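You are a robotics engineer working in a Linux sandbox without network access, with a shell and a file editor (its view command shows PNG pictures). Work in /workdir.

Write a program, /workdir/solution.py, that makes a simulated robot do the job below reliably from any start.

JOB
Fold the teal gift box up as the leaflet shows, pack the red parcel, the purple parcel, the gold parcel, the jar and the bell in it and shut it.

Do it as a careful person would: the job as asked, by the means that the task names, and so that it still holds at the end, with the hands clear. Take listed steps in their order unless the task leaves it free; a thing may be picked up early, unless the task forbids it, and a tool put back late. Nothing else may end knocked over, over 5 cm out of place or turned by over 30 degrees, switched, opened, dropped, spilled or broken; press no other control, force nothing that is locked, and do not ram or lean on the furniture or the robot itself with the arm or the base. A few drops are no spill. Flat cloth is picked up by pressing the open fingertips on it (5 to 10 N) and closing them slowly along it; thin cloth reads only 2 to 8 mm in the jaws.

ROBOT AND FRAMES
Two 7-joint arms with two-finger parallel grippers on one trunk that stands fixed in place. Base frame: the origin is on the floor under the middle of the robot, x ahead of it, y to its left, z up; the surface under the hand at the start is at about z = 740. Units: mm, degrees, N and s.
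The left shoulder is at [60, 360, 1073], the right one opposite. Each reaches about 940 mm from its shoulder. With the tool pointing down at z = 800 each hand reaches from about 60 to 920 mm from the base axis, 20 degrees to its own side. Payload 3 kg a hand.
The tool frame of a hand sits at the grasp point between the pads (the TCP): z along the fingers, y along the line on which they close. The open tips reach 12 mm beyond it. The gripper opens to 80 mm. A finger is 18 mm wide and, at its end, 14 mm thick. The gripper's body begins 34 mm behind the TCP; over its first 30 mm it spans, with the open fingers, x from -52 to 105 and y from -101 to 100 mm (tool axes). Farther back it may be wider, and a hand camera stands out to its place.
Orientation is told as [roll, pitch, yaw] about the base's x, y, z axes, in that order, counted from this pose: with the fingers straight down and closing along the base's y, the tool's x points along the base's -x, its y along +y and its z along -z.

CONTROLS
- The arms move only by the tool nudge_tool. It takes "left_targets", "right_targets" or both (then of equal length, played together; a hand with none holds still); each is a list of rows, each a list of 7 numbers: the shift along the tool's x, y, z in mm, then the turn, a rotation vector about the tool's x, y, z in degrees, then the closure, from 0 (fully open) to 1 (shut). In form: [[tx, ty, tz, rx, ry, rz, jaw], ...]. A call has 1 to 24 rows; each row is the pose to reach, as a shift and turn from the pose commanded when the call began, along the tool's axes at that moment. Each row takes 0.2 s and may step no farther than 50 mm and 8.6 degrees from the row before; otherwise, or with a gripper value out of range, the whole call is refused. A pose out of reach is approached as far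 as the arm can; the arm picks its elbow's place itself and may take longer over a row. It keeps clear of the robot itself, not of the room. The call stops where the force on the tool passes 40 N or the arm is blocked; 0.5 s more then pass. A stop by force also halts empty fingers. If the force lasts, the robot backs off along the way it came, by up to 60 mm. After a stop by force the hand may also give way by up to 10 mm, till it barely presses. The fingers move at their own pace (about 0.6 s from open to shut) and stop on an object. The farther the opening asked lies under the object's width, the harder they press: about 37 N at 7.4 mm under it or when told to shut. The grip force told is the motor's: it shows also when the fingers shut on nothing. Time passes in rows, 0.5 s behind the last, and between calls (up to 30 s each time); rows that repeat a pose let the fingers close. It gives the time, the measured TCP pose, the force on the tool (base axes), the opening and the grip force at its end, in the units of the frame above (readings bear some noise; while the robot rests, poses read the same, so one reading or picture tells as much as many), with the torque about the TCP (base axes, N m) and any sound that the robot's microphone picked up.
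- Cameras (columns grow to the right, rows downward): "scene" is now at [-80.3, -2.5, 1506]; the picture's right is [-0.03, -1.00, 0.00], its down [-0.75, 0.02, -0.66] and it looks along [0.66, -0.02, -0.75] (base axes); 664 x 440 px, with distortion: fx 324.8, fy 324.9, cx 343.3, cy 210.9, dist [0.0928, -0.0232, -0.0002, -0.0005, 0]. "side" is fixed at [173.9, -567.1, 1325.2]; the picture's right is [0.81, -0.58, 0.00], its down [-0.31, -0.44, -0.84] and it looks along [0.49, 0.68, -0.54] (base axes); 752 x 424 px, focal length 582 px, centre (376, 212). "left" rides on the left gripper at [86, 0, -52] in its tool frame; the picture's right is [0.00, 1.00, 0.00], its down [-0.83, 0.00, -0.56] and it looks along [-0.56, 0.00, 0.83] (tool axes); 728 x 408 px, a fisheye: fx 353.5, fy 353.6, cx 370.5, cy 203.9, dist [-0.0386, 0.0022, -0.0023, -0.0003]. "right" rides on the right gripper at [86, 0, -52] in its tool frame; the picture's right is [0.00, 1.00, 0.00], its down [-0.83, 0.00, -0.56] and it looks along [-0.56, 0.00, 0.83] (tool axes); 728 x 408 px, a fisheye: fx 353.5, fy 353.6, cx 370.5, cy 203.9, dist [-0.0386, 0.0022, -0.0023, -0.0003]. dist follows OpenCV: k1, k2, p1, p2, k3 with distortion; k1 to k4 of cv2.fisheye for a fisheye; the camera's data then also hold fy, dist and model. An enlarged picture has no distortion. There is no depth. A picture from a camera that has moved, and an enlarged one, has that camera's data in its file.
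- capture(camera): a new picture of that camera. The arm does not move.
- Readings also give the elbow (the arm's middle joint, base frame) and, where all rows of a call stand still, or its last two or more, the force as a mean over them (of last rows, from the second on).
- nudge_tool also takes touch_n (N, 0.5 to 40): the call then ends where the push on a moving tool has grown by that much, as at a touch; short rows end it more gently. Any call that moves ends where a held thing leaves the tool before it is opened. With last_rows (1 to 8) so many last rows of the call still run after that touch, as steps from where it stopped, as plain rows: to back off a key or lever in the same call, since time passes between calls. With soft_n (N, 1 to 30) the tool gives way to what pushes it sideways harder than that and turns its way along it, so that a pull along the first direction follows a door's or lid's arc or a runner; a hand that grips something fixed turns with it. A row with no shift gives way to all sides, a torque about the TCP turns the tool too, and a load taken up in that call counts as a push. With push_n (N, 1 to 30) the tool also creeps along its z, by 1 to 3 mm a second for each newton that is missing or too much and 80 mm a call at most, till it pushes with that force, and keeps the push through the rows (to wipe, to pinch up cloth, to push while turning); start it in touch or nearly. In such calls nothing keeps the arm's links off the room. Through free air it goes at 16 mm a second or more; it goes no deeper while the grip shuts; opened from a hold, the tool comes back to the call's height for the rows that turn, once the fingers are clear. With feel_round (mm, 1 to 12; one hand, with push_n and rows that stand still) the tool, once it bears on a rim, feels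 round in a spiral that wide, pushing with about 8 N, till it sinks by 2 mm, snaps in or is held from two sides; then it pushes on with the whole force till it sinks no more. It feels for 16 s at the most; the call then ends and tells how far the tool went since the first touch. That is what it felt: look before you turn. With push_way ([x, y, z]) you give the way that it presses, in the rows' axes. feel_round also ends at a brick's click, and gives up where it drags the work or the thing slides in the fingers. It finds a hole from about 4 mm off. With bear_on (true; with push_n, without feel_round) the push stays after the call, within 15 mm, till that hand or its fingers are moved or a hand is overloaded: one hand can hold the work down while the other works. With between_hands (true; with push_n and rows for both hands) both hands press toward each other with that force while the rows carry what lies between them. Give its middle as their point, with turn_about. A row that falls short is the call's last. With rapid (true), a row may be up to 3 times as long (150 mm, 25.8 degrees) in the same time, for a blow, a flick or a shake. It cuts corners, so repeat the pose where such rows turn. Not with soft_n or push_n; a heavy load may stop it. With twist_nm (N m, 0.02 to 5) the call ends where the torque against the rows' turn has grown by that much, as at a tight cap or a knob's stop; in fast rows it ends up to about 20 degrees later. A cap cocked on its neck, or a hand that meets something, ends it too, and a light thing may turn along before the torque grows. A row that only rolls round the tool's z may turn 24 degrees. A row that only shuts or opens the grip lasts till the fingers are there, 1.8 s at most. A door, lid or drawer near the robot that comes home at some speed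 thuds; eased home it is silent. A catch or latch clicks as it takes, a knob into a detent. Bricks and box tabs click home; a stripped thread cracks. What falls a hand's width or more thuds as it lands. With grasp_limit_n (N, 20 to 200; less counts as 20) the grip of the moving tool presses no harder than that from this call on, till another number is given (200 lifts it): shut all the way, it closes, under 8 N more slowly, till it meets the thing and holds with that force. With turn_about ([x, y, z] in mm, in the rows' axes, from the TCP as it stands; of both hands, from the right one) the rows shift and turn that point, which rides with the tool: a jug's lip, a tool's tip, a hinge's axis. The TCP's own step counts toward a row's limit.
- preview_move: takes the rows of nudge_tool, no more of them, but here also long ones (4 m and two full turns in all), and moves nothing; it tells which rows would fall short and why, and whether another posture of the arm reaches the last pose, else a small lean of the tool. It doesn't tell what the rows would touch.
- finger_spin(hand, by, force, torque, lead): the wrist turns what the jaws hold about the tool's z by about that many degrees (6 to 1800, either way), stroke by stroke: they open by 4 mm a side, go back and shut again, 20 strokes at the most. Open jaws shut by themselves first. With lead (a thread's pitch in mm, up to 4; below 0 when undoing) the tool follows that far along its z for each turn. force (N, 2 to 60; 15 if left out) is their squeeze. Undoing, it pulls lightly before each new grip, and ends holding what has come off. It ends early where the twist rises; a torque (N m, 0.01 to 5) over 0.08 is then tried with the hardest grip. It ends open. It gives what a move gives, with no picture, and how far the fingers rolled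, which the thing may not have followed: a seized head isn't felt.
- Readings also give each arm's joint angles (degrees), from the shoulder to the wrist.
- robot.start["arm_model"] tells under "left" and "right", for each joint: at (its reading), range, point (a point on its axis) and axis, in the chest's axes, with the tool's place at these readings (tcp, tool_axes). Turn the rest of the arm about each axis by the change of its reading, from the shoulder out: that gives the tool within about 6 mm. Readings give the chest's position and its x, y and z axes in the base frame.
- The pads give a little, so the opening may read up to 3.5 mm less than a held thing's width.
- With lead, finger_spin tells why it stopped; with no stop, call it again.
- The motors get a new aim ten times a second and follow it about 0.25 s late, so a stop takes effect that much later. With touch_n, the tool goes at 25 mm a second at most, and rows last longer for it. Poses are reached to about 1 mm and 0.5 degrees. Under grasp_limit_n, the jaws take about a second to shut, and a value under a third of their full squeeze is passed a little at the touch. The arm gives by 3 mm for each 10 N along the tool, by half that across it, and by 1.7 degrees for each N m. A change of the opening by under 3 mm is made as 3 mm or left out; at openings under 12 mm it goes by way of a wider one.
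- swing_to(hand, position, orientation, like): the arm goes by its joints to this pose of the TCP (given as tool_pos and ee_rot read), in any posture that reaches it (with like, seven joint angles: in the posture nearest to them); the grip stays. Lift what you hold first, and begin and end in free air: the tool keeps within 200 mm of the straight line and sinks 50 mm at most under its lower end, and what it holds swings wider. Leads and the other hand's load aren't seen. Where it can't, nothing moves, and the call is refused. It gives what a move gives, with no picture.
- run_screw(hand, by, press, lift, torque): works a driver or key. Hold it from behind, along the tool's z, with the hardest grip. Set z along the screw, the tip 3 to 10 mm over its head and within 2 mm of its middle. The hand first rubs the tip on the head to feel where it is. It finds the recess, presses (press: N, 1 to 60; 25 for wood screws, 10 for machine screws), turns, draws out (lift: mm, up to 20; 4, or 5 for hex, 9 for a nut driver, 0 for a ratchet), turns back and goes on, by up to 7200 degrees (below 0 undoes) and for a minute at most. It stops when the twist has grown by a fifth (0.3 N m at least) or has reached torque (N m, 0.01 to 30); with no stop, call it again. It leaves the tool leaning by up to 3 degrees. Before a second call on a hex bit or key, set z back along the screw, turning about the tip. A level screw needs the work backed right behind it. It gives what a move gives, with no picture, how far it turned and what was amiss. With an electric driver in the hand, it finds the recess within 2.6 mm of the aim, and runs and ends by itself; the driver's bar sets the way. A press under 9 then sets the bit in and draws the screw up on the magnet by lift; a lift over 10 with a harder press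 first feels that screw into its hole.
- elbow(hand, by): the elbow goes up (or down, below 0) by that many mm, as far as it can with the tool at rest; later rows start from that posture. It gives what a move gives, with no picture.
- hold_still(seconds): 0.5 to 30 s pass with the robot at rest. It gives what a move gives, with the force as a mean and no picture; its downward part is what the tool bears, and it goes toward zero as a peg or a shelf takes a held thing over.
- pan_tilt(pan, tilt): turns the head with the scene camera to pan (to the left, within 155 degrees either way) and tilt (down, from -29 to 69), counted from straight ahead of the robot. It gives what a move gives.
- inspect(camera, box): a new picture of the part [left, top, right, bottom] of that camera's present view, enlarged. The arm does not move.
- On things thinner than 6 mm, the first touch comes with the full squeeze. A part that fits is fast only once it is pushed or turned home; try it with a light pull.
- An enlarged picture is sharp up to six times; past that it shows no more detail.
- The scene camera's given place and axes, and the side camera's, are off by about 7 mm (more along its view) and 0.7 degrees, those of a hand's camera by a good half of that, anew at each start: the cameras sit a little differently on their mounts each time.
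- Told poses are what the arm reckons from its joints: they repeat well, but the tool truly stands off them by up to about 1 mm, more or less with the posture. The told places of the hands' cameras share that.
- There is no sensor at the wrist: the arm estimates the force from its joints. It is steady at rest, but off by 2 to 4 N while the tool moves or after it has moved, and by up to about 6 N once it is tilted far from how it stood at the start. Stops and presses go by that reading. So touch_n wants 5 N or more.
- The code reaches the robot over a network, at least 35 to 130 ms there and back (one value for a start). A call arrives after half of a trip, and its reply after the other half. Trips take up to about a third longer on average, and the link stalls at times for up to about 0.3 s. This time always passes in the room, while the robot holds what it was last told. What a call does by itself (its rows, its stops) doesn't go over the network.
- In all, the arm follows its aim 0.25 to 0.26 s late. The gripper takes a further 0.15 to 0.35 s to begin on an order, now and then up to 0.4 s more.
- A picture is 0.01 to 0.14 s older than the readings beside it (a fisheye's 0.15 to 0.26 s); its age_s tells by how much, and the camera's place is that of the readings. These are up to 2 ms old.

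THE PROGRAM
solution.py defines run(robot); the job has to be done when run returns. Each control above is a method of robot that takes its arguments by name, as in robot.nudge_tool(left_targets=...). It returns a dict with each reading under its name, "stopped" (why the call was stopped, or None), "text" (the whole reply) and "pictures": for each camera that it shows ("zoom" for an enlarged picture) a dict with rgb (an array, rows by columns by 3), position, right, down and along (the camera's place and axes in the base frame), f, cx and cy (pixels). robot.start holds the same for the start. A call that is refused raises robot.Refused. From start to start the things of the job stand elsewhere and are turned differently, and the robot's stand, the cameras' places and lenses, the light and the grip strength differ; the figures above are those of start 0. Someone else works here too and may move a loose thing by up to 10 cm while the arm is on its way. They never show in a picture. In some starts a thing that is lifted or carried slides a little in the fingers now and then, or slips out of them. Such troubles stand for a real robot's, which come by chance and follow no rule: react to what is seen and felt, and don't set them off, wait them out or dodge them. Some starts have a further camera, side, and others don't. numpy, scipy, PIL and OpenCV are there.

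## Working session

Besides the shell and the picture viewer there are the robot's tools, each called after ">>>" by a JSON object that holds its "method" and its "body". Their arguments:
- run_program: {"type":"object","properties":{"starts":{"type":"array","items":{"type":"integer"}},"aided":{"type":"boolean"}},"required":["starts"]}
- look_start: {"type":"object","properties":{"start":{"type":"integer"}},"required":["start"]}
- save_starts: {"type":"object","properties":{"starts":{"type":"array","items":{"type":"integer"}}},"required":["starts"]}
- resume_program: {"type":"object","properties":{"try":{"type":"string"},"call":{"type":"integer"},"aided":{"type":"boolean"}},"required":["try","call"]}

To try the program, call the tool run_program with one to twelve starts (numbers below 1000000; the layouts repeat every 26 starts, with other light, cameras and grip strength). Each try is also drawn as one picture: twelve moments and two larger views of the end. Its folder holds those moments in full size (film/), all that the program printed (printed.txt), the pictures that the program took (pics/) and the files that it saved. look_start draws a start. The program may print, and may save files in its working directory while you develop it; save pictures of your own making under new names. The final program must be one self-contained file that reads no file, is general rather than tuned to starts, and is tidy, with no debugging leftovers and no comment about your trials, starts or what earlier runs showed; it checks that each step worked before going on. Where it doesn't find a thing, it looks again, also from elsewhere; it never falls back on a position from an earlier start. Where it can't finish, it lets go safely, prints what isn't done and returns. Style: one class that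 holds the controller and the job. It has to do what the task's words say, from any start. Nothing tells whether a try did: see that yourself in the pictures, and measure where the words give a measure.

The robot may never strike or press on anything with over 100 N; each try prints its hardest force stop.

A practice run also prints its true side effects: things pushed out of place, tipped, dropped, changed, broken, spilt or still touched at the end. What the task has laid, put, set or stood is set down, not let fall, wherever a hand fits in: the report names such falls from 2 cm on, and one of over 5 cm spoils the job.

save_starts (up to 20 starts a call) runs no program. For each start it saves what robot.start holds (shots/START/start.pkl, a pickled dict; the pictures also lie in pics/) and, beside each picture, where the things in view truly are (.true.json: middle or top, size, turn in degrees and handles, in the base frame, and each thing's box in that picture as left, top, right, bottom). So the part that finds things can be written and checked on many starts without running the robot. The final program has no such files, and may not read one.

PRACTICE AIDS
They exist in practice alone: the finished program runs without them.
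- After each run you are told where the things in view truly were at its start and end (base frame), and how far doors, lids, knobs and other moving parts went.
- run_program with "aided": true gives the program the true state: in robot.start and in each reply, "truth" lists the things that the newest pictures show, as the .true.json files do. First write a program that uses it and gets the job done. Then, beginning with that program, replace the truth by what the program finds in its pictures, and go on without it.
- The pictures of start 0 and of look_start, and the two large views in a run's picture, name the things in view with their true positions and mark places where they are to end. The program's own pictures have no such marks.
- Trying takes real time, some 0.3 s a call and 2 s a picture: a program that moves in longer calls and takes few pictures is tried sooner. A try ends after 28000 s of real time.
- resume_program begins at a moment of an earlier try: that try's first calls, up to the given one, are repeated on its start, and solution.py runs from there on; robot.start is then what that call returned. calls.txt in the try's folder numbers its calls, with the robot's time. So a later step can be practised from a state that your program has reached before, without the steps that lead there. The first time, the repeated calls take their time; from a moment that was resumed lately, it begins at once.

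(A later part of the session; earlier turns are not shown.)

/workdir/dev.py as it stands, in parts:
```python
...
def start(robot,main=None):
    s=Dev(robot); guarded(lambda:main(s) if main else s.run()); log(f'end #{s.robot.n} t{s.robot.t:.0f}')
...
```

View /workdir/runs/093_start24/film.png

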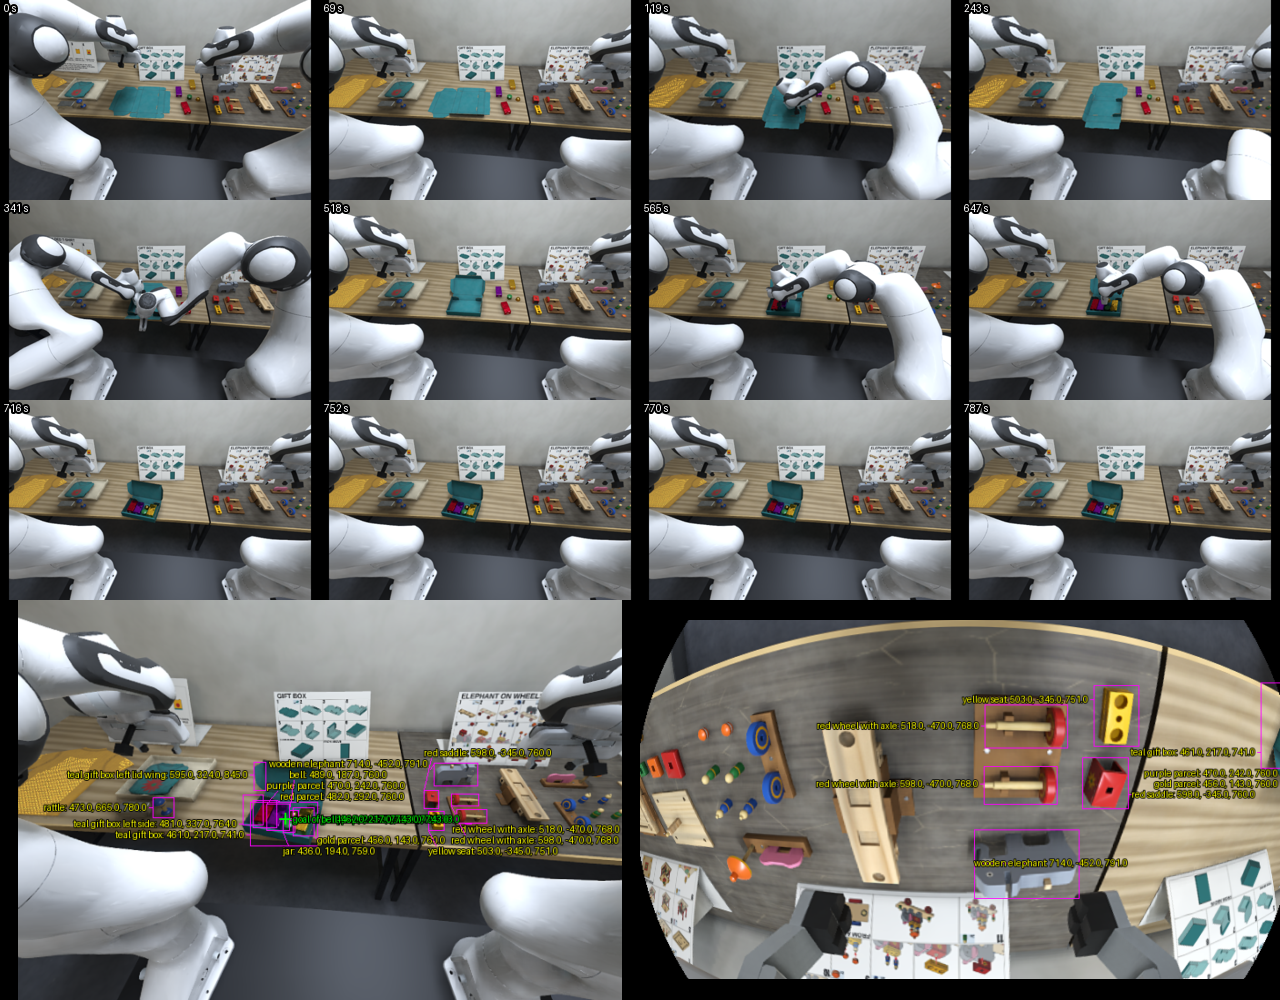

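```bash
cd /workdir && cat src/k_shut.py && ls runs/093_start24 && tail -75 runs/093_start24/calls.txt | cut -c1-160; ls runs/093_start24/pics | tail -50 | tr '\n' ' '
```

```text
    # ------------------------------------------------------------------ shutting

    def at_corner(self, side, slope, wing, out=0, lift=0):
        """A wing's free edge on the outer pad, with the other fingertip on the lid."""
        pitch = min(25, 170 - slope)
        hinge, along, normal = self.lid_frame(np.interp(slope, (128, 150), (84, 90)), slope)
        deep = WING_WIDTH * sin(wing) - 1.5 * cos(wing)
        ledge = 9 * cos(pitch) + 9 * sin(pitch) - 3
        roll = np.degrees(np.arctan2(ledge, 80) + np.arcsin((deep + 1.5) / np.hypot(ledge, 80)))
        edge = WING_U + WING_WIDTH * cos(wing) + 1.5 * sin(wing) + out
        return self.at(hinge + 98 * along + side * edge * U + (deep - lift) * normal,
                       turn(along, -side * roll) @ turn(U, slope - 180 + pitch) @ tool(90),
                       80, side * U, 40, 9)

    def tip_lid(self):
        """Push the lid over with the left hand; the right is a stop in front of the tray."""
        def stop(out, height=30):
            return self.at(vec(-50, FRONT_V - 1.5 - out, height), turn(U, 22) @ tool(90), 80, V, 8.5)

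        def push(slope, out=0):
            hinge, along, normal = self.lid_frame(min(slope, 84), slope)
            point = hinge + np.interp(slope, (40, 75, 100), (146, 134, 127)) * along - 1.5 * normal
            return self.at(point + vec(-75, out, 0), turn(U, (70 - slope) / 3.5) @ tool(90), 0, -V, 9)

        start = min(self.angle['back wall'] + self.angle['lid'], 120)
        gap = 12 + self.angle['lid'] / 2
        self.go(1, stop(25, 100), stop(15))
        self.go(-1, raised(push(start, gap), 75), push(start, gap))
        self.confirm()
        self.move({1: [stop(1)], -1: [push(start, 4)]}, step=8)
        self.angle.update({'back wall': 70, 'lid': 30})
        self.go(-1, *map(push, np.linspace(start, 126, int((126 - start) / 6) + 2)))
        self.go(1, stop(12), stop(35, 45), self.at(vec(230, -110, 100), tool(100), 80),
                *[self.at(vec(240, 40, 160), tool(90), 80)] * 2)
        away = raised(push(125, 10), 10), raised(push(125, 15), 50)
        self.angle.update({'back wall': 84, 'lid': 43})
        self.look({'lid': (25, 75)})
        check(self.angle['lid'] > 34, 'the lid has not come over')
        self.go(1, *[self.at_corner(1, 126, 52, out, lift) for out, lift in CORNER_APPROACH])
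        self.go(-1, *away, self.at(vec(-200, 70, 220), tool(60), 80))
        self.set_elbow(-1)
        self.go(-1, *[self.at_corner(-1, 126, 52, out, lift) for out, lift in CORNER_APPROACH])

    def enter_wings(self):
        """Press both wings in and lower the lid till they stand between the sides."""
        def both(*poses):
            self.move({side: [self.at_corner(side, *pose) for pose in poses] for side in HAND})

        both((126, 52, 0), (126, 58, -1), (126, 66, -1.5), (126, 74, -2), (126, 82, -2), (127, 89, -3))
        both(*[(slope, 89, -3) for slope in range(130, 149, 3)], (148, 89, 4), (148, 89, 13),
             (150, 89, 24), (154, 89, 24), (157, 89, 24))
        self.go(1, self.at_corner(1, 156, 89, 24, 10), *[self.at_corner(1, 156, 89, 50, 60)] * 2)
        self.angle.update({'lid': 66, 'left wing': 87, 'right wing': 87})

    def tuck_flap(self):
        """Bend the flap in behind the front wall and press the lid home."""
        def stop(out, height=42):
            lean = np.interp(self.stretch(-1, 15, 85, self.place), (630, 680), (-37, -28))
            return self.at(vec(15, BACK_V + 1.5 + out, height), turn(U, lean) @ tool(-90), 80, -V, 8.5)

        def tuck(slope, flap, bite=0, lift=0, roll=11):
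            hinge, along, _ = self.lid_frame(90, slope)
            point = hinge + (FLAP_V - LID_V) * along + vec(
                25, 26 * cos(flap) + 1.5 * sin(flap) + bite, 26 * sin(flap) - 1.5 * cos(flap) + lift)
            return self.at(point, turn(U, roll) @ tool(180, -6), 50, -V, 25)

        def home(roll, height):
            return self.at(vec(25, FRONT_V, height), turn(U, roll) @ tool(180, -6), 80, -V, 40)

        def aside(waypoint):
            return (waypoint[0] - 110 * turn(Z, self.place[2]) @ U, *waypoint[1:])

        def pressed(*poses):
            self.move({-1: [stop(-0.6 * pose[2]) for pose in poses], 1: [tuck(*pose) for pose in poses]})

        leave = self.at_corner(-1, 156, 89, 24, 10), self.at_corner(-1, 156, 89, 60, 60)
        self.look({'lid': (55, 75)})
        self.go(1, self.at(vec(150, -40, 180), tool(150), 50))
        self.set_elbow(1)
        self.go(1, *[
            tuck(157, 217, bite, lift, 6) for bite, lift in ((-8, 70), (-8, 25), (-7, 6), (-6, 0))])
        self.go(-1, *leave, self.at(vec(-190, 130, 140), tool(0, -10), 80))
        self.set_elbow(-1, SWIVEL)
        self.go(-1, aside(stop(15, 70)), stop(12, 50), stop(1))
        pressed((157, 217, 0, 0, 7), (157, 226, 1, 0, 8), (157, 235, 2, 0, 9), (157, 245, 3, 0, 10),
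                (157.5, 255, 4), (158, 262, 5), (159, 268, 5))
        pressed((162, 268, 5), (164, 268, 5), (166, 268, 4.5), (167.5, 268, 4))
        self.move({-1: [stop(-2)] * 3, 1: [(*tuck(167.5, 268, 4)[:2], 80)] * 3})
        self.go(-1, stop(8), aside(stop(12, 80)), self.at(vec(-220, 60, 150), tool(-10), 80))
        self.go(1, *[home(9 - 4 * step, 51 + step) for step in range(5)])
        self.wait(3)
        self.go(1, home(-7, 60), home(-5, 70), home(0, 110), self.at(vec(170, -110, 130), tool(140), 80))
        self.angle.update({'back wall': 88, 'lid': 92, 'flap': 88})

    def lid_is_shut(self):
        """Measure the lid, starting from each of the ways in which it may stand."""
        self.station({1: self.at(vec(150, -130, 140), tool(130), 80),
                      -1: self.at(vec(-190, 100, 280), tool(60), 80)})
        place, views, fits = self.place, self.views(), []
        for wall, lid, flap, wing in LID_STANCES:
            self.place = place
            self.angle = {**self.angle, 'back wall': wall, 'lid': lid, 'flap': flap,
                          'left wing': wing, 'right wing': wing}
            self.match_box(views, {'lid': (lid - 20, lid + 20), 'back wall': (wall - 8, wall + 8)})
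            fits.append((sum(self.support.values()), self.place, self.angle))
        _, self.place, self.angle = max(fits, key=lambda fit: fit[0])
        self.confirm()
        return self.angle['back wall'] + self.angle['lid'] > 174

    def shut(self):
        if self.angle['back wall'] + self.angle['lid'] < 108:
            self.settle(SHUTTING)
        if not self.lid_is_shut():
            self.tip_lid()
            self.enter_wings()
            self.tuck_flap()
            check(self.lid_is_shut(), 'the lid stands open')
calls.txt
film
film.png
pics
printed.txt
solution.py
503 709.5 s nudge_tool
504 714.2 s nudge_tool
505 715.9 s swing_to
506 716.0 s inspect
507 716.0 s capture
508 716.1 s capture
509 716.7 s inspect
510 716.8 s capture
511 716.9 s capture
512 721.7 s nudge_tool
513 723.2 s swing_to
514 723.3 s inspect
515 723.3 s capture
516 723.4 s capture
517 723.6 s capture
518 724.1 s inspect
519 724.2 s capture
520 724.3 s capture
521 726.9 s nudge_tool
522 731.4 s nudge_tool
523 733.1 s swing_to
524 733.2 s inspect
525 733.2 s capture
526 733.4 s capture
527 734.0 s inspect
528 734.0 s capture
529 734.1 s capture
530 739.5 s nudge_tool
531 741.0 s swing_to
532 741.1 s inspect
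533 741.2 s capture
534 741.3 s capture
535 741.4 s capture
536 742.2 s inspect
537 742.2 s capture
538 742.3 s capture
539 745.0 s nudge_tool
540 750.1 s nudge_tool
541 751.9 s swing_to
542 752.0 s inspect
543 752.0 s capture
544 752.2 s capture
545 752.9 s inspect
546 753.0 s capture
547 753.1 s capture
548 757.9 s nudge_tool
549 759.4 s swing_to
550 759.5 s inspect
551 759.5 s capture
552 759.6 s capture
553 759.8 s capture
554 760.5 s inspect
555 760.6 s capture
556 760.6 s capture
557 763.3 s nudge_tool
558 767.6 s nudge_tool
559 769.4 s swing_to
560 769.5 s inspect
561 769.5 s capture
562 769.7 s capture
563 770.4 s inspect
564 770.5 s capture
565 770.6 s capture
566 775.4 s nudge_tool
567 777.0 s swing_to
568 777.0 s inspect
569 777.1 s capture
570 777.2 s capture
571 777.3 s capture
572 778.1 s inspect
573 778.2 s capture
574 778.2 s capture
575 780.9 s nudge_tool
576 785.5 s nudge_tool
577 787.2 s swing_to
580_left.json 580_left.png 581_scene.json 581_scene.png 582_zoom.json 582_zoom.png 583_left.json 583_left.png 584_scene.json 584_scene.png 587_zoom.json 587_zoom.png 588_left.json 588_left.png 589_right.json 589_right.png 590_scene.json 590_scene.png 591_zoom.json 591_zoom.png 592_left.json 592_left.png 593_right.json 593_right.png 597_zoom.json 597_zoom.png 598_left.json 598_left.png 599_scene.json 599_scene.png 600_zoom.json 600_zoom.png 601_left.json 601_left.png 602_scene.json 602_scene.png 605_zoom.json 605_zoom.png 606_left.json 606_left.png 607_right.json 607_right.png 608_scene.json 608_scene.png 609_zoom.json 609_zoom.png 610_left.json 610_left.png 611_right.json 611_right.png 
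```

```bash
cd /workdir && sed -n 470,504p runs/093_start24/calls.txt | tr '\n' ';'; ls runs/093_start24/pics | grep png | awk -F_ '$1>495 && $1<540' | tr '\n' ' '; cat src/c_see.py; cat src/i_lid.py | head -30
```

```text
470 673.5 s nudge_tool;471 675.4 s nudge_tool;472 675.5 s inspect;473 675.5 s capture;474 675.6 s capture;475 675.7 s capture;476 676.3 s inspect;477 676.4 s capture;478 676.5 s capture;479 677.5 s nudge_tool;480 681.3 s nudge_tool;481 685.0 s nudge_tool;482 685.1 s inspect;483 685.2 s capture;484 685.2 s capture;485 687.8 s nudge_tool;486 690.0 s nudge_tool;487 692.9 s nudge_tool;488 694.7 s nudge_tool;489 696.5 s nudge_tool;490 699.0 s nudge_tool;491 701.6 s nudge_tool;492 703.9 s nudge_tool;493 704.0 s inspect;494 704.1 s capture;495 704.2 s capture;496 705.5 s inspect;497 705.6 s capture;498 705.7 s capture;499 705.9 s capture;500 706.5 s inspect;501 706.6 s capture;502 706.8 s capture;503 709.5 s nudge_tool;504 714.2 s nudge_tool;496_left.png 497_scene.png 501_zoom.png 502_left.png 503_right.png 504_zoom.png 505_left.png 506_right.png 509_zoom.png 510_left.png 511_right.png 512_scene.png 513_zoom.png 514_left.png 515_right.png 519_zoom.png 520_left.png 521_right.png 530_zoom.png 531_left.png 532_right.png 533_zoom.png 534_left.png 535_right.png 536_scene.png 537_zoom.png 538_left.png 539_right.png     # ------------------------------------------------------------------ cameras

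    def camera(self, view):
        """A view's place and axes (as rows), corrected for how the camera sits on its mount."""
        axes = np.array([view['right'], view['down'], view['along']], float)
        error = self.mount[view['camera']]
        return view['position'] + error[:3] @ axes, turn(error[3:], -1) @ axes

    def project(self, view, points):
        origin, axes = self.camera(view)
        x, y, z = np.moveaxis((points - origin) @ axes.T, -1, 0)
        k = view.get('dist')
        if view.get('model') == 'fisheye':
            radius = np.hypot(x, y) + 1e-9
            off = np.minimum(np.arctan2(radius, z), 1.5)
            gain = off * np.polyval([*k[::-1], 1], off * off) / radius
            x, y = x * gain, y * gain
        else:
            x, y = np.clip(np.array([x, y]) / np.maximum(z, 1), -1.4, 1.4)
            if k is not None:
                r2 = x * x + y * y
                gain = 1 + r2 * (k[0] + r2 * (k[1] + r2 * k[4]))
                x, y = (x * gain + 2 * k[2] * x * y + k[3] * (r2 + 2 * x * x),
                        y * gain + 2 * k[3] * x * y + k[2] * (r2 + 2 * y * y))
        return np.stack([view['f'] * x + view['cx'],
                         view.get('fy', view['f']) * y + view['cy']], -1)

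    def sample(self, view, image, points):
        """The image's values at a two-dimensional array of points in the room."""
        pixels = self.project(view, points).astype(np.float32)
        return cv2.remap(image, pixels, None, cv2.INTER_LINEAR)

    def as_view(self, camera, picture):
        """A picture with its true colours and two measures of teal: a contrast and a share."""
        colour = np.float32(picture['rgb'] * self.tint[camera])
        red, green, blue = np.moveaxis(cv2.GaussianBlur(colour, (0, 0), 0.6), -1, 0)
        contrast = np.minimum(green, blue) - red
        return dict(picture, camera=camera, colour=colour,
                    teal=np.dstack([contrast, contrast / (green + 25)]))

    def balance(self, camera):
        """A new view, from whose most teal part, the blank, the camera's colour cast is learnt."""
        view = self.take(camera)
        share = cv2.blur(view['teal'][..., 1], (9, 9))
        tint = TEAL / np.median(view['rgb'][share > np.percentile(share, 99.3) - 0.07], 0)
        self.tint[camera] = np.clip(tint / tint[1], 0.7, 1.4)
        return self.as_view(camera, view)

    def take(self, camera, points=None):
        """A new view; with points, enlarged to show just these."""
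        if points is None:
            return self.as_view(camera, self.robot.capture(camera=camera)['pictures'][camera])
        pixels = self.project(self.overview, points)
        size = vec(*self.overview['rgb'].shape[1::-1])
        low, high = np.maximum(pixels.min(0) - 12, 0), np.minimum(pixels.max(0) + 12, size)
        reply = self.robot.inspect(camera=camera, box=[int(c) for c in (*low, *high)])
        return self.as_view(camera, reply['pictures']['zoom'])

    def cover(self, view, gain, bodies):
        """The sum of a gain image over the picture of some convex bodies."""
        hulls = [cv2.convexHull(np.int32(self.project(view, body) * 16)) for body in bodies]
        corners = np.vstack(hulls)[:, 0] // 16
        low = np.maximum(corners.min(0) - 2, 0)
        part = gain[low[1]:max(corners[:, 1].max() + 3, 0), low[0]:max(corners[:, 0].max() + 3, 0)]
        if not part.size:
            return 0.0
        mask = np.zeros(part.shape, np.uint8)
        for hull in hulls:
            cv2.fillConvexPoly(mask, np.int32(hull - 16 * low), 1, shift=4)
        return float((part * mask).sum())

    @staticmethod
    def climb(score, guess, steps):
        """The (x, y, yaw) near a guess that scores best."""
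        simplex = guess + np.vstack([np.zeros(3), np.diag(steps)])
        best = minimize(lambda place: -score(place), guess, method='Nelder-Mead', options=dict(
            initial_simplex=simplex, xatol=0.2, fatol=np.inf, maxfev=150))
        return best.x

    # ------------------------------------------------------------------ seeing the box

    def frames(self, place, angle):
        """For each panel, the turn and shift that take it from the flat blank into the room."""
        frames = {None: (turn(Z, place[2]), vec(place[0], place[1], TABLE + 1.5))}
        for name, (parent, _) in PANELS.items():
            axes, shift = frames[parent]
            start, end = self.outline[name][:2]
            fold = turn(unit(end - start), angle[name])
            frames[name] = axes @ fold, shift + axes @ (start - fold @ start)
        return frames

    def panels(self, place):
        frames = self.frames(place, self.angle)
        return [ring @ frames[name][0].T + frames[name][1] for name, ring in self.outline.items()]

    def within(self, name, points):
        ring = self.outline[name]
        inward = np.cross(Z, np.roll(ring, -1, 0) - ring)
        return (points @ inward.T >= (ring * inward).sum(1)).all(-1)

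    def sample_rim(self):
        """Points along the panels' edges: panel, place, outward way, and whether it is a cut."""
        rim = []
        for index, (name, ring) in enumerate(self.outline.items()):
            for start, end in zip(ring, np.roll(ring, -1, 0)):
                count = int(np.linalg.norm(end - start) / 6)
                outward = unit(np.cross(end - start, Z))
                for point in np.linspace(start, end, count + 1, endpoint=False)[1:]:
                    cut = not any(self.within(other, point + outward) for other in PANELS)
                    rim.append((index, point, outward, cut))
        return [np.array(column) for column in zip(*rim)]

    def edges(self, view, frames):
        """Where a view should show teal ending: panel, point and the way out of the teal."""
        index, flat, outward, cut = self.rim
        origin = self.camera(view)[0]
        axes, shifts = (np.array([frames[name][i] for name in PANELS])[index] for i in (0, 1))
        points = np.einsum('nij,nj->ni', axes, flat) + shifts
        outward = np.einsum('nij,nj->ni', axes, outward)
        facing = (unit(origin - points) * axes[..., 2]).sum(1)
        points += 1.5 * np.sign(facing)[:, None] * axes[..., 2]
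        back = unit(origin - points)
        across = unit(np.cross(np.cross(axes[..., 2], outward), back))
        across *= np.sign((across * outward).sum(1))[:, None]
        hidden, backed = np.zeros((2, len(points)), bool)
        for number, name in enumerate(PANELS):
            panel_axes, shift = frames[name]
            eye = (origin - shift) @ panel_axes
            for offset, flags in ((-2.0, hidden), (3.0, backed)):
                ray = (points + offset * across - origin) @ panel_axes
                reach = -eye[2] / np.where(ray[:, 2], ray[:, 2], 1e-9)
                hit = self.within(name, eye + reach[:, None] * ray) & (index != number)
                flags |= hit & (reach > 0) & ((reach < 1) | (flags is backed))
        lined = cut & ((outward * back).sum(1) > 0.4)
        pixels = self.project(view, points)
        shown = ((pixels > 0) & (pixels < view['rgb'].shape[1::-1])).all(1)
        seen = shown & ~hidden & (lined | ~backed) & (abs(facing) > 0.2)
        return index[seen], points[seen], across[seen]

    def offsets(self, view, points, across, radius):
        """How far out from each point the teal truly ends; nan where it doesn't nearby."""
        steps = np.arange(-radius - 2, radius + 2.1, 0.5)
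        profile = self.sample(view, view['teal'], points[:, None] + steps[:, None] * across[:, None])
        contrast, share = np.moveaxis(profile, -1, 0)
        drop = contrast[:, 2:-6] + contrast[:, 3:-5] - contrast[:, 5:-3] - contrast[:, 6:-2]
        inner, outer = share[:, :-8], np.minimum(share[:, 7:-1], share[:, 8:])
        ends = (inner > 0.25) & (outer < np.minimum(inner - 0.2, 0.3)) & (outer != 0)
        ends[:, 1:-1] &= (drop[:, 1:-1] >= drop[:, :-2]) & (drop[:, 1:-1] > drop[:, 2:])
        ends[:, [0, -1]] = False
        best = np.where(ends, abs(steps[4:-4]), np.inf).argmin(1).clip(1, drop.shape[1] - 2)
        rows = np.arange(len(points))
        before, peak, after = (drop[rows, best + i] for i in (-1, 0, 1))
        fine = 0.25 * (after - before) / np.maximum(2 * peak - before - after, 1e-3)
        return np.where(ends[rows, best], steps[4:-4][best] + fine, np.nan)

    def moves_with(self, name):
        """For each panel, whether it turns with this panel's crease."""
        moving = {None: False}
        for other, (parent, _) in PANELS.items():
            moving[other] = other == name or moving[parent]
        return np.array([moving[other] for other in PANELS])

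    def fit(self, views, free, radii, mounts=False, ignored=()):
        """Fit the box's place, the free creases and, if asked, the cameras' mounts to the edges."""
        cameras = list(self.mount) if mounts else []
        spread = vec(50, 50, 20, *[12] * len(free), *[5, 5, 5, 0.5, 0.5, 0.5] * len(cameras))
        moved = np.r_[np.zeros(3 + len(free)), *(self.mount[camera] for camera in cameras)]
        trusted = sum(map(self.moves_with, ignored), np.zeros(len(PANELS))) == 0
        for radius in radii:
            frames = self.frames(self.place, self.angle)
            normal, pull = np.diag(spread ** -2), -moved * spread ** -2
            found, expected = np.zeros((2, len(PANELS)))
            for view in views:
                index, points, across = self.edges(view, frames)
                gap = self.offsets(view, points, across, radius)
                np.add.at(found, index, abs(gap) < 1.5)
                np.add.at(expected, index, 1)

                def swing(pivot):
                    return np.radians(np.cross(points - pivot, across))

                slopes = [across[:, :2], swing(frames[None][1])[:, 2]]
                for name in free:
                    axes, shift = frames[name]
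                    start, end = self.outline[name][:2] @ axes.T + shift
                    slopes.append(swing(start) @ unit(end - start) * self.moves_with(name)[index])
                origin, axes = self.camera(view)
                slopes += [-np.c_[across @ axes.T, swing(origin) @ axes.T] * (view['camera'] == c)
                           for c in cameras]
                slopes = np.column_stack(slopes)
                weight = np.nan_to_num(0.3 / (1 + (3 * gap / radius) ** 2) ** 2) * trusted[index]
                normal += slopes.T * weight @ slopes
                pull += slopes.T * weight @ np.nan_to_num(gap)
            step = np.linalg.solve(normal, pull)
            moved += step
            self.place = self.place + step[:3]
            for name, change in zip(free, step[3:]):
                self.angle[name] += change
            for camera, change in zip(cameras, step[3 + len(free):].reshape(-1, 6)):
                self.mount[camera] += change
        self.support = dict(zip(PANELS, found))
        return found.sum(), expected.sum()

    def search_box(self, view, *guesses):
        """From some lists of guesses, the place where the box covers most teal and least wood."""
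        gain = np.interp(view['teal'][..., 1], (-0.25, -0.1, 0.2, 0.35), (-1, -0.2, -0.2, 1))

        def score(place):
            return self.cover(view, gain, self.panels(place))

        return max((self.climb(score, max(places, key=score), (15, 15, 5)) for places in guesses),
                   key=score)


    # ------------------------------------------------------------------ the lid

    @staticmethod
    def lid_frame(wall, slope=None):
        """The lid's hinge, the way along the lid and its inner normal, for a back wall's angle."""
        slope = wall if slope is None else slope
        along = vec(0, cos(slope), sin(slope))
        return (vec(0, BACK_V, 1.5) + (LID_V - BACK_V) * vec(0, cos(wall), sin(wall)), along,
                np.cross(U, along))

    def pinch(self, crease, flat, normal, aside, lean, angle, opening, out):
        """The hand astride a panel that is folded by an angle, leant along the panel's crease."""
        way = flat * cos(angle) + normal * sin(angle)
        z, x = -way * cos(lean) - aside * sin(lean), way * sin(lean) - aside * cos(lean)
        return self.at(crease + out * way, np.c_[x, np.cross(z, x), z], opening)

    def at_flap(self, wall, angle, opening, out=19):
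        hinge, along, normal = self.lid_frame(wall)
        return self.pinch(hinge + (FLAP_V - LID_V) * along - 80 * U, along, normal, -U, 55,
                          angle, opening, out)

    def at_wing(self, side, wall, angle, opening, out=17):
        hinge, along, normal = self.lid_frame(wall)
        return self.pinch(hinge + 93 * along + side * WING_U * U, side * U, normal, along, 22,
                          angle, opening, out)

    def tipped(self, waypoint, angle):
        """A waypoint carried along as the tray is tipped, lifted a little and drawn into reach."""
        pivot, box, _ = self.at(vec(0, FRONT_V - 1.5, 0), np.eye(3), 0, up=TIP)
```

```bash
cd /workdir && python - <<'E'
from PIL import Image
d='runs/093_start24/pics/'
names=['501_zoom','502_left','503_right','504_zoom','505_left','506_right','509_zoom','510_left','511_right','519_zoom','520_left','521_right','530_zoom','531_left','532_right']
W,H=520,300
im=Image.new('RGB',(W*3,H*5))
for i,n in enumerate(names):
    a=Image.open(d+n+'.png').convert('RGB'); a.thumbnail((W,H)); im.paste(a,((i%3)*W,(i//3)*H))
im.save('view/a.png')
E
```

```text
(no output)
```

View /workdir/view/a.png

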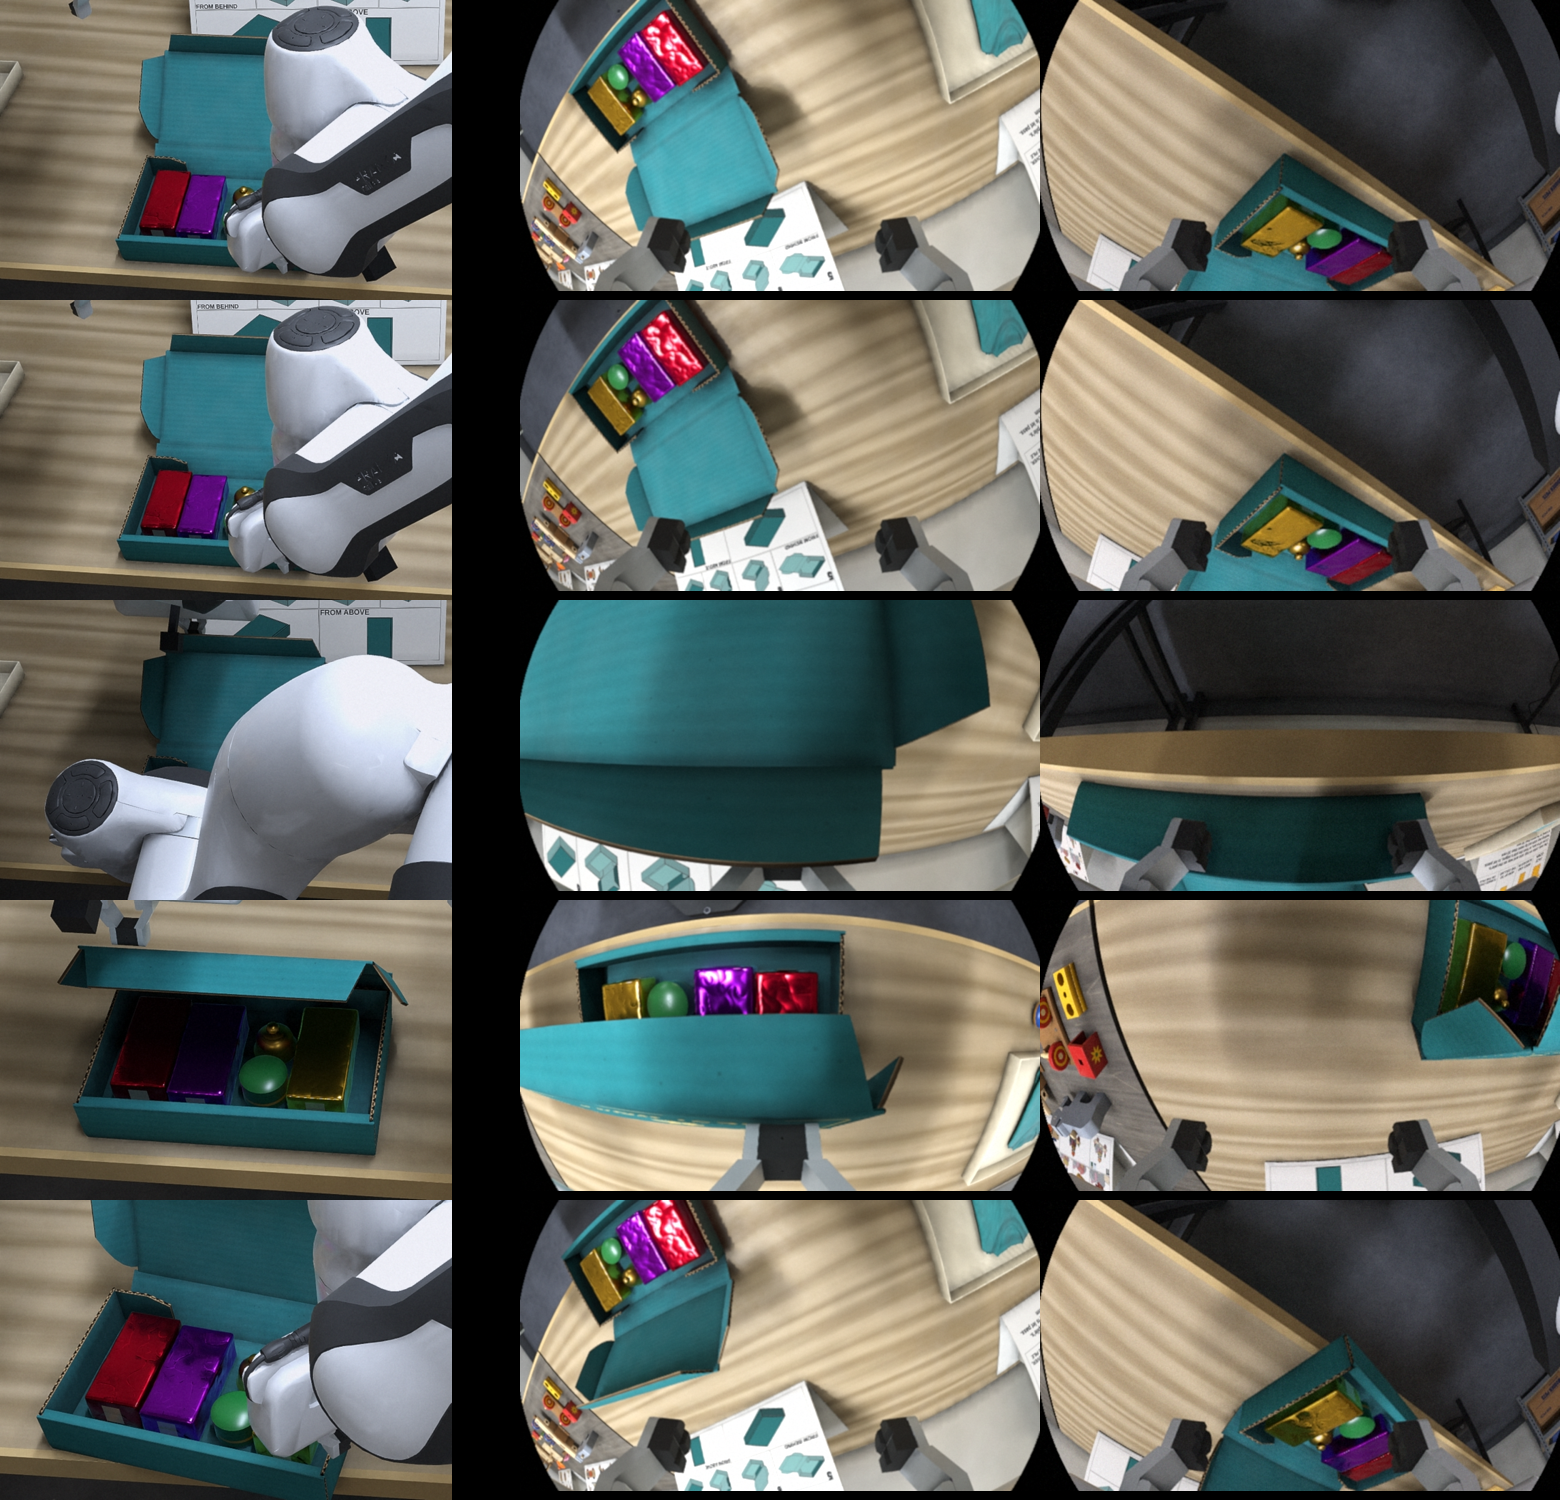

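```bash
cd /workdir && cat > solution.py <<'E'
import sys; sys.path.insert(0,'/workdir')
from dev import *
def run(robot): start(robot)
E
```

```text
(no output)
```

>>> {"method": "run_program", "body": {"starts": [24,53,3,6,7,8,11,14,16,18,1036,1029], "aided": true}}

```text
start 24: the program ran to its end; ended at 751 s after 518 calls; force stops 0; side effects: none; picture: runs/094_start24/film.png
truly, at the start (base frame, mm): teal gift box middle [567.0, 182.0, 741.0], turned 1.0 degrees; red parcel middle [500.0, -109.0, 757.0], turned 17.0 degrees; teal gift box inside top [567.0, 184.0, 743.0], turned 1.0 degrees; purple parcel middle [672.0, -56.0, 757.0], turned -176.0 degrees; gold parcel middle [770.0, -175.0, 757.0], turned -176.0 degrees; jar middle [616.0, -144.0, 756.0], turned 100.0 degrees; bell middle [605.0, -213.0, 757.0], turned -113.0 degrees; red saddle middle [598.0, -345.0, 760.0], turned -5.0 degrees; yellow seat middle [503.0, -345.0, 751.0], turned 3.0 degrees; teal gift box back wall middle [565.0, 279.0, 741.0], turned to -0.0 degrees (shut 90.0, open 0.0); teal gift box right back ear middle [709.0, 281.0, 741.0], turned to 0.0 degrees (shut 90.0, open 0.0); teal gift box lid middle [564.0, 370.0, 741.0], turned to 0.0 degrees (shut 90.0, open 0.0); teal gift box right lid wing middle [698.0, 375.0, 741.0], turned to 0.0 degrees (shut 90.0, open 0.0); red wheel with axle middle [598.0, -470.0, 768.0], turned -69.0 degrees; red wheel with axle middle [518.0, -470.0, 768.0], turned -69.0 degrees; teal gift box right side middle [711.0, 185.0, 741.0], turned to 0.0 degrees (shut 90.0, open 0.0)
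truly, at the end (base frame, mm): teal gift box middle [491.0, 201.0, 741.0], turned -90.0 degrees; red parcel middle [496.0, 280.0, 760.0], turned -1.0 degrees; teal gift box inside top [493.0, 201.0, 743.0], turned -90.0 degrees; purple parcel middle [493.0, 230.0, 760.0], turned 179.0 degrees; gold parcel middle [494.0, 129.0, 760.0], turned 180.0 degrees; jar middle [471.0, 180.0, 759.0], turned 128.0 degrees; bell middle [522.0, 179.0, 760.0], turned -79.0 degrees; rattle middle [473.0, 665.0, 780.0], turned -90.0 degrees; red wheel with axle middle [518.0, -470.0, 768.0], turned -69.0 degrees; red wheel with axle middle [598.0, -470.0, 768.0], turned -69.0 degrees; yellow seat middle [503.0, -345.0, 751.0], turned 3.0 degrees; wooden elephant middle [714.0, -452.0, 791.0], turned -86.0 degrees; teal gift box left lid wing middle [496.0, 318.0, 768.0], turned to 87.6 degrees (shut 90.0, open 0.0); teal gift box left side middle [491.0, 322.0, 764.0], turned to 90.0 degrees (shut 90.0, open 0.0); red saddle middle [598.0, -345.0, 760.0], turned -5.0 degrees; silver parcel middle [473.0, 780.0, 757.0], turned -88.0 degrees
truly, parts that move: teal gift box back wall turns from 90 (shut) to 0 (open) degrees: -0 at the start, -1.4 to 90.5 on the way, 87.2 at the end; teal gift box right back ear turns from 90 (shut) to 0 (open) degrees: 0 at the start, -73.7 to 160.4 on the way, 89.4 at the end; teal gift box lid turns from 90 (shut) to 0 (open) degrees: 0 at the start, -0.1 to 94 on the way, 94 at the end; teal gift box right lid wing turns from 90 (shut) to 0 (open) degrees: 0 at the start, 0 to 94.6 on the way, 87.7 at the end; teal gift box right side turns from 90 (shut) to 0 (open) degrees: 0 at the start, 0 to 159.2 on the way, 90.1 at the end; teal gift box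 lid flap turns from 90 (shut) to 0 (open) degrees: 0 at the start, -2.5 to 117.1 on the way, 85.6 at the end; teal gift box left lid wing turns from 90 (shut) to 0 (open) degrees: 0 at the start, 0 to 95 on the way, 87.6 at the end; teal gift box front wall turns from 90 (shut) to 0 (open) degrees: -0 at the start, -0.1 to 91.2 on the way, 89.4 at the end

start 53: the program ran to its end; ended at 872 s after 579 calls; force stops 0; side effects: none; picture: runs/094_start53/film.png
truly, at the start (base frame, mm): teal gift box middle [667.0, 306.0, 741.0], turned 4.0 degrees; red parcel middle [556.0, 25.0, 757.0], turned 176.0 degrees; teal gift box inside top [667.0, 308.0, 743.0], turned 4.0 degrees; purple parcel middle [682.0, 33.0, 757.0], turned -87.0 degrees; gold parcel middle [867.0, -4.0, 757.0], turned 28.0 degrees; jar middle [763.0, -117.0, 756.0], turned 19.0 degrees; bell middle [545.0, -74.0, 757.0], turned -55.0 degrees; teal gift box left back ear middle [517.0, 392.0, 741.0], turned to 0.0 degrees (shut 90.0, open 0.0); teal gift box left side middle [523.0, 296.0, 741.0], turned to 0.0 degrees (shut 90.0, open 0.0); teal gift box back wall middle [660.0, 403.0, 741.0], turned to -0.0 degrees (shut 90.0, open 0.0); teal gift box left lid wing middle [520.0, 488.0, 741.0], turned to 0.0 degrees (shut 90.0, open 0.0); teal gift box left front ear middle [530.0, 197.0, 741.0], turned to -0.0 degrees (shut 90.0, open 0.0); teal gift box lid middle [654.0, 494.0, 741.0], turned to 0.0 degrees (shut 90.0, open 0.0); teal gift box front wall middle [673.0, 209.0, 741.0], turned to -0.0 degrees (shut 90.0, open 0.0); yellow seat middle [553.0, -245.0, 751.0], turned 3.0 degrees; red saddle middle [648.0, -245.0, 760.0], turned -5.0 degrees
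truly, at the end (base frame, mm): teal gift box middle [545.0, 231.0, 741.0], turned -90.0 degrees; red parcel middle [554.0, 311.0, 760.0], turned 180.0 degrees; teal gift box inside top [547.0, 231.0, 743.0], turned -90.0 degrees; purple parcel middle [553.0, 261.0, 760.0], turned 180.0 degrees; gold parcel middle [555.0, 161.0, 760.0], turned 1.0 degrees; jar middle [528.0, 211.0, 759.0], turned 48.0 degrees; bell middle [581.0, 210.0, 760.0], turned -36.0 degrees; teal gift box left side middle [545.0, 353.0, 764.0], turned to 90.5 degrees (shut 90.0, open 0.0); teal gift box left lid wing middle [550.0, 349.0, 767.0], turned to 87.7 degrees (shut 90.0, open 0.0); rattle middle [523.0, 765.0, 780.0], turned -90.0 degrees; red wheel with axle middle [568.0, -370.0, 768.0], turned -69.0 degrees; teal gift box left front ear middle [474.0, 324.0, 764.0], turned to 89.6 degrees (shut 90.0, open 0.0); teal gift box left back ear middle [616.0, 327.0, 764.0], turned to 89.4 degrees (shut 90.0, open 0.0); red wheel with axle middle [648.0, -370.0, 768.0], turned -69.0 degrees; teal gift box wall top middle [474.0, 231.0, 787.0], turned to 81.8 degrees (shut 90.0, open 0.0); teal gift box lid middle [552.0, 231.0, 784.0], turned to 94.8 degrees (shut 90.0, open 0.0)
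truly, parts that move: teal gift box left back ear turns from 90 (shut) to 0 (open) degrees: 0 at the start, -74.3 to 160.1 on the way, 89.4 at the end; teal gift box left side turns from 90 (shut) to 0 (open) degrees: 0 at the start, 0 to 159.4 on the way, 90.5 at the end; teal gift box back wall turns from 90 (shut) to 0 (open) degrees: -0 at the start, -1.4 to 90.5 on the way, 87.3 at the end; teal gift box left lid wing turns from 90 (shut) to 0 (open) degrees: 0 at the start, 0 to 95.6 on the way, 87.7 at the end; teal gift box left front ear turns from 90 (shut) to 0 (open) degrees: -0 at the start, -74.3 to 158.8 on the way, 89.6 at the end; teal gift box lid turns from 90 (shut) to 0 (open) degrees: 0 at the start, -0.1 to 94.8 on the way, 94.8 at the end; teal gift box front wall turns from 90 (shut) to 0 (open) degrees: -0 at the start, -0.1 to 91.2 on the way, 89.4 at the end; teal gift box lid flap turns from 90 (shut) to 0 (open) degrees: 0 at the start, -2 to 116.8 on the way, 84.8 at the end

start 3: the program ran to its end; ended at 749 s after 496 calls; force stops 0; side effects: none; picture: runs/094_start3/film.png
truly, at the start (base frame, mm): teal gift box middle [545.0, 219.0, 741.0], turned 3.0 degrees; red parcel middle [388.0, -72.0, 757.0], turned 160.0 degrees; teal gift box inside top [545.0, 221.0, 743.0], turned 3.0 degrees; purple parcel middle [519.0, -70.0, 757.0], turned -105.0 degrees; gold parcel middle [682.0, -67.0, 757.0], turned -172.0 degrees; jar middle [721.0, -166.0, 756.0], turned 101.0 degrees; bell middle [488.0, -191.0, 757.0], turned -37.0 degrees; red saddle middle [498.0, -345.0, 760.0], turned -5.0 degrees; teal gift box back wall middle [540.0, 316.0, 741.0], turned to -0.0 degrees (shut 90.0, open 0.0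); teal gift box left side middle [401.0, 212.0, 741.0], turned to 0.0 degrees (shut 90.0, open 0.0); teal gift box left back ear middle [397.0, 308.0, 741.0], turned to 0.0 degrees (shut 90.0, open 0.0); teal gift box front wall middle [549.0, 122.0, 741.0], turned to -0.0 degrees (shut 90.0, open 0.0); yellow seat middle [403.0, -345.0, 751.0], turned 3.0 degrees; teal gift box wall top middle [551.0, 96.0, 741.0], turned to -0.0 degrees (shut 90.0, open 0.0); teal gift box left front ear middle [406.0, 113.0, 741.0], turned to -0.0 degrees (shut 90.0, open 0.0); teal gift box lid middle [536.0, 407.0, 741.0], turned to 0.0 degrees (shut 90.0, open 0.0)
truly, at the end (base frame, mm): teal gift box middle [439.0, 252.0, 741.0], turned -90.0 degrees; red parcel middle [444.0, 330.0, 760.0], turned 180.0 degrees; teal gift box inside top [441.0, 252.0, 743.0], turned -90.0 degrees; purple parcel middle [443.0, 279.0, 760.0], turned 180.0 degrees; gold parcel middle [445.0, 178.0, 760.0], turned 180.0 degrees; bell middle [469.0, 228.0, 760.0], turned -10.0 degrees; red wheel with axle middle [498.0, -470.0, 768.0], turned -69.0 degrees; wooden elephant middle [614.0, -451.0, 791.0], turned -86.0 degrees; red wheel with axle middle [418.0, -470.0, 768.0], turned -69.0 degrees; rattle middle [373.0, 665.0, 780.0], turned -90.0 degrees; teal gift box left lid wing middle [445.0, 369.0, 768.0], turned to 87.7 degrees (shut 90.0, open 0.0); teal gift box left side middle [440.0, 373.0, 764.0], turned to 90.3 degrees (shut 90.0, open 0.0); red saddle middle [498.0, -345.0, 760.0], turned -5.0 degrees; teal gift box left back ear middle [511.0, 347.0, 764.0], turned to 89.4 degrees (shut 90.0, open 0.0); teal gift box left front ear middle [369.0, 345.0, 764.0], turned to 89.6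 degrees (shut 90.0, open 0.0); yellow seat middle [403.0, -345.0, 751.0], turned 3.0 degrees
truly, parts that move: teal gift box back wall turns from 90 (shut) to 0 (open) degrees: -0 at the start, -1.4 to 90.5 on the way, 87.2 at the end; teal gift box left side turns from 90 (shut) to 0 (open) degrees: 0 at the start, 0 to 159.8 on the way, 90.3 at the end; teal gift box left back ear turns from 90 (shut) to 0 (open) degrees: 0 at the start, -75.5 to 160.1 on the way, 89.4 at the end; teal gift box front wall turns from 90 (shut) to 0 (open) degrees: -0 at the start, -0 to 91.2 on the way, 89.4 at the end; teal gift box wall top turns from 90 (shut) to 0 (open) degrees: -0 at the start, -0 to 99.4 on the way, 81.5 at the end; teal gift box left front ear turns from 90 (shut) to 0 (open) degrees: -0 at the start, -75.6 to 160.5 on the way, 89.6 at the end; teal gift box lid turns from 90 (shut) to 0 (open) degrees: 0 at the start, -0.1 to 93.7 on the way, 93.7 at the end; teal gift box lid flap turns from 90 (shut) to 0 (open) degrees: 0 at the start, -2.3 to 114.3 on the way, 85.9 at the end

start 6: the program ran to its end; ended at 762 s after 503 calls; force stops 0; side effects: none; picture: runs/094_start6/film.png
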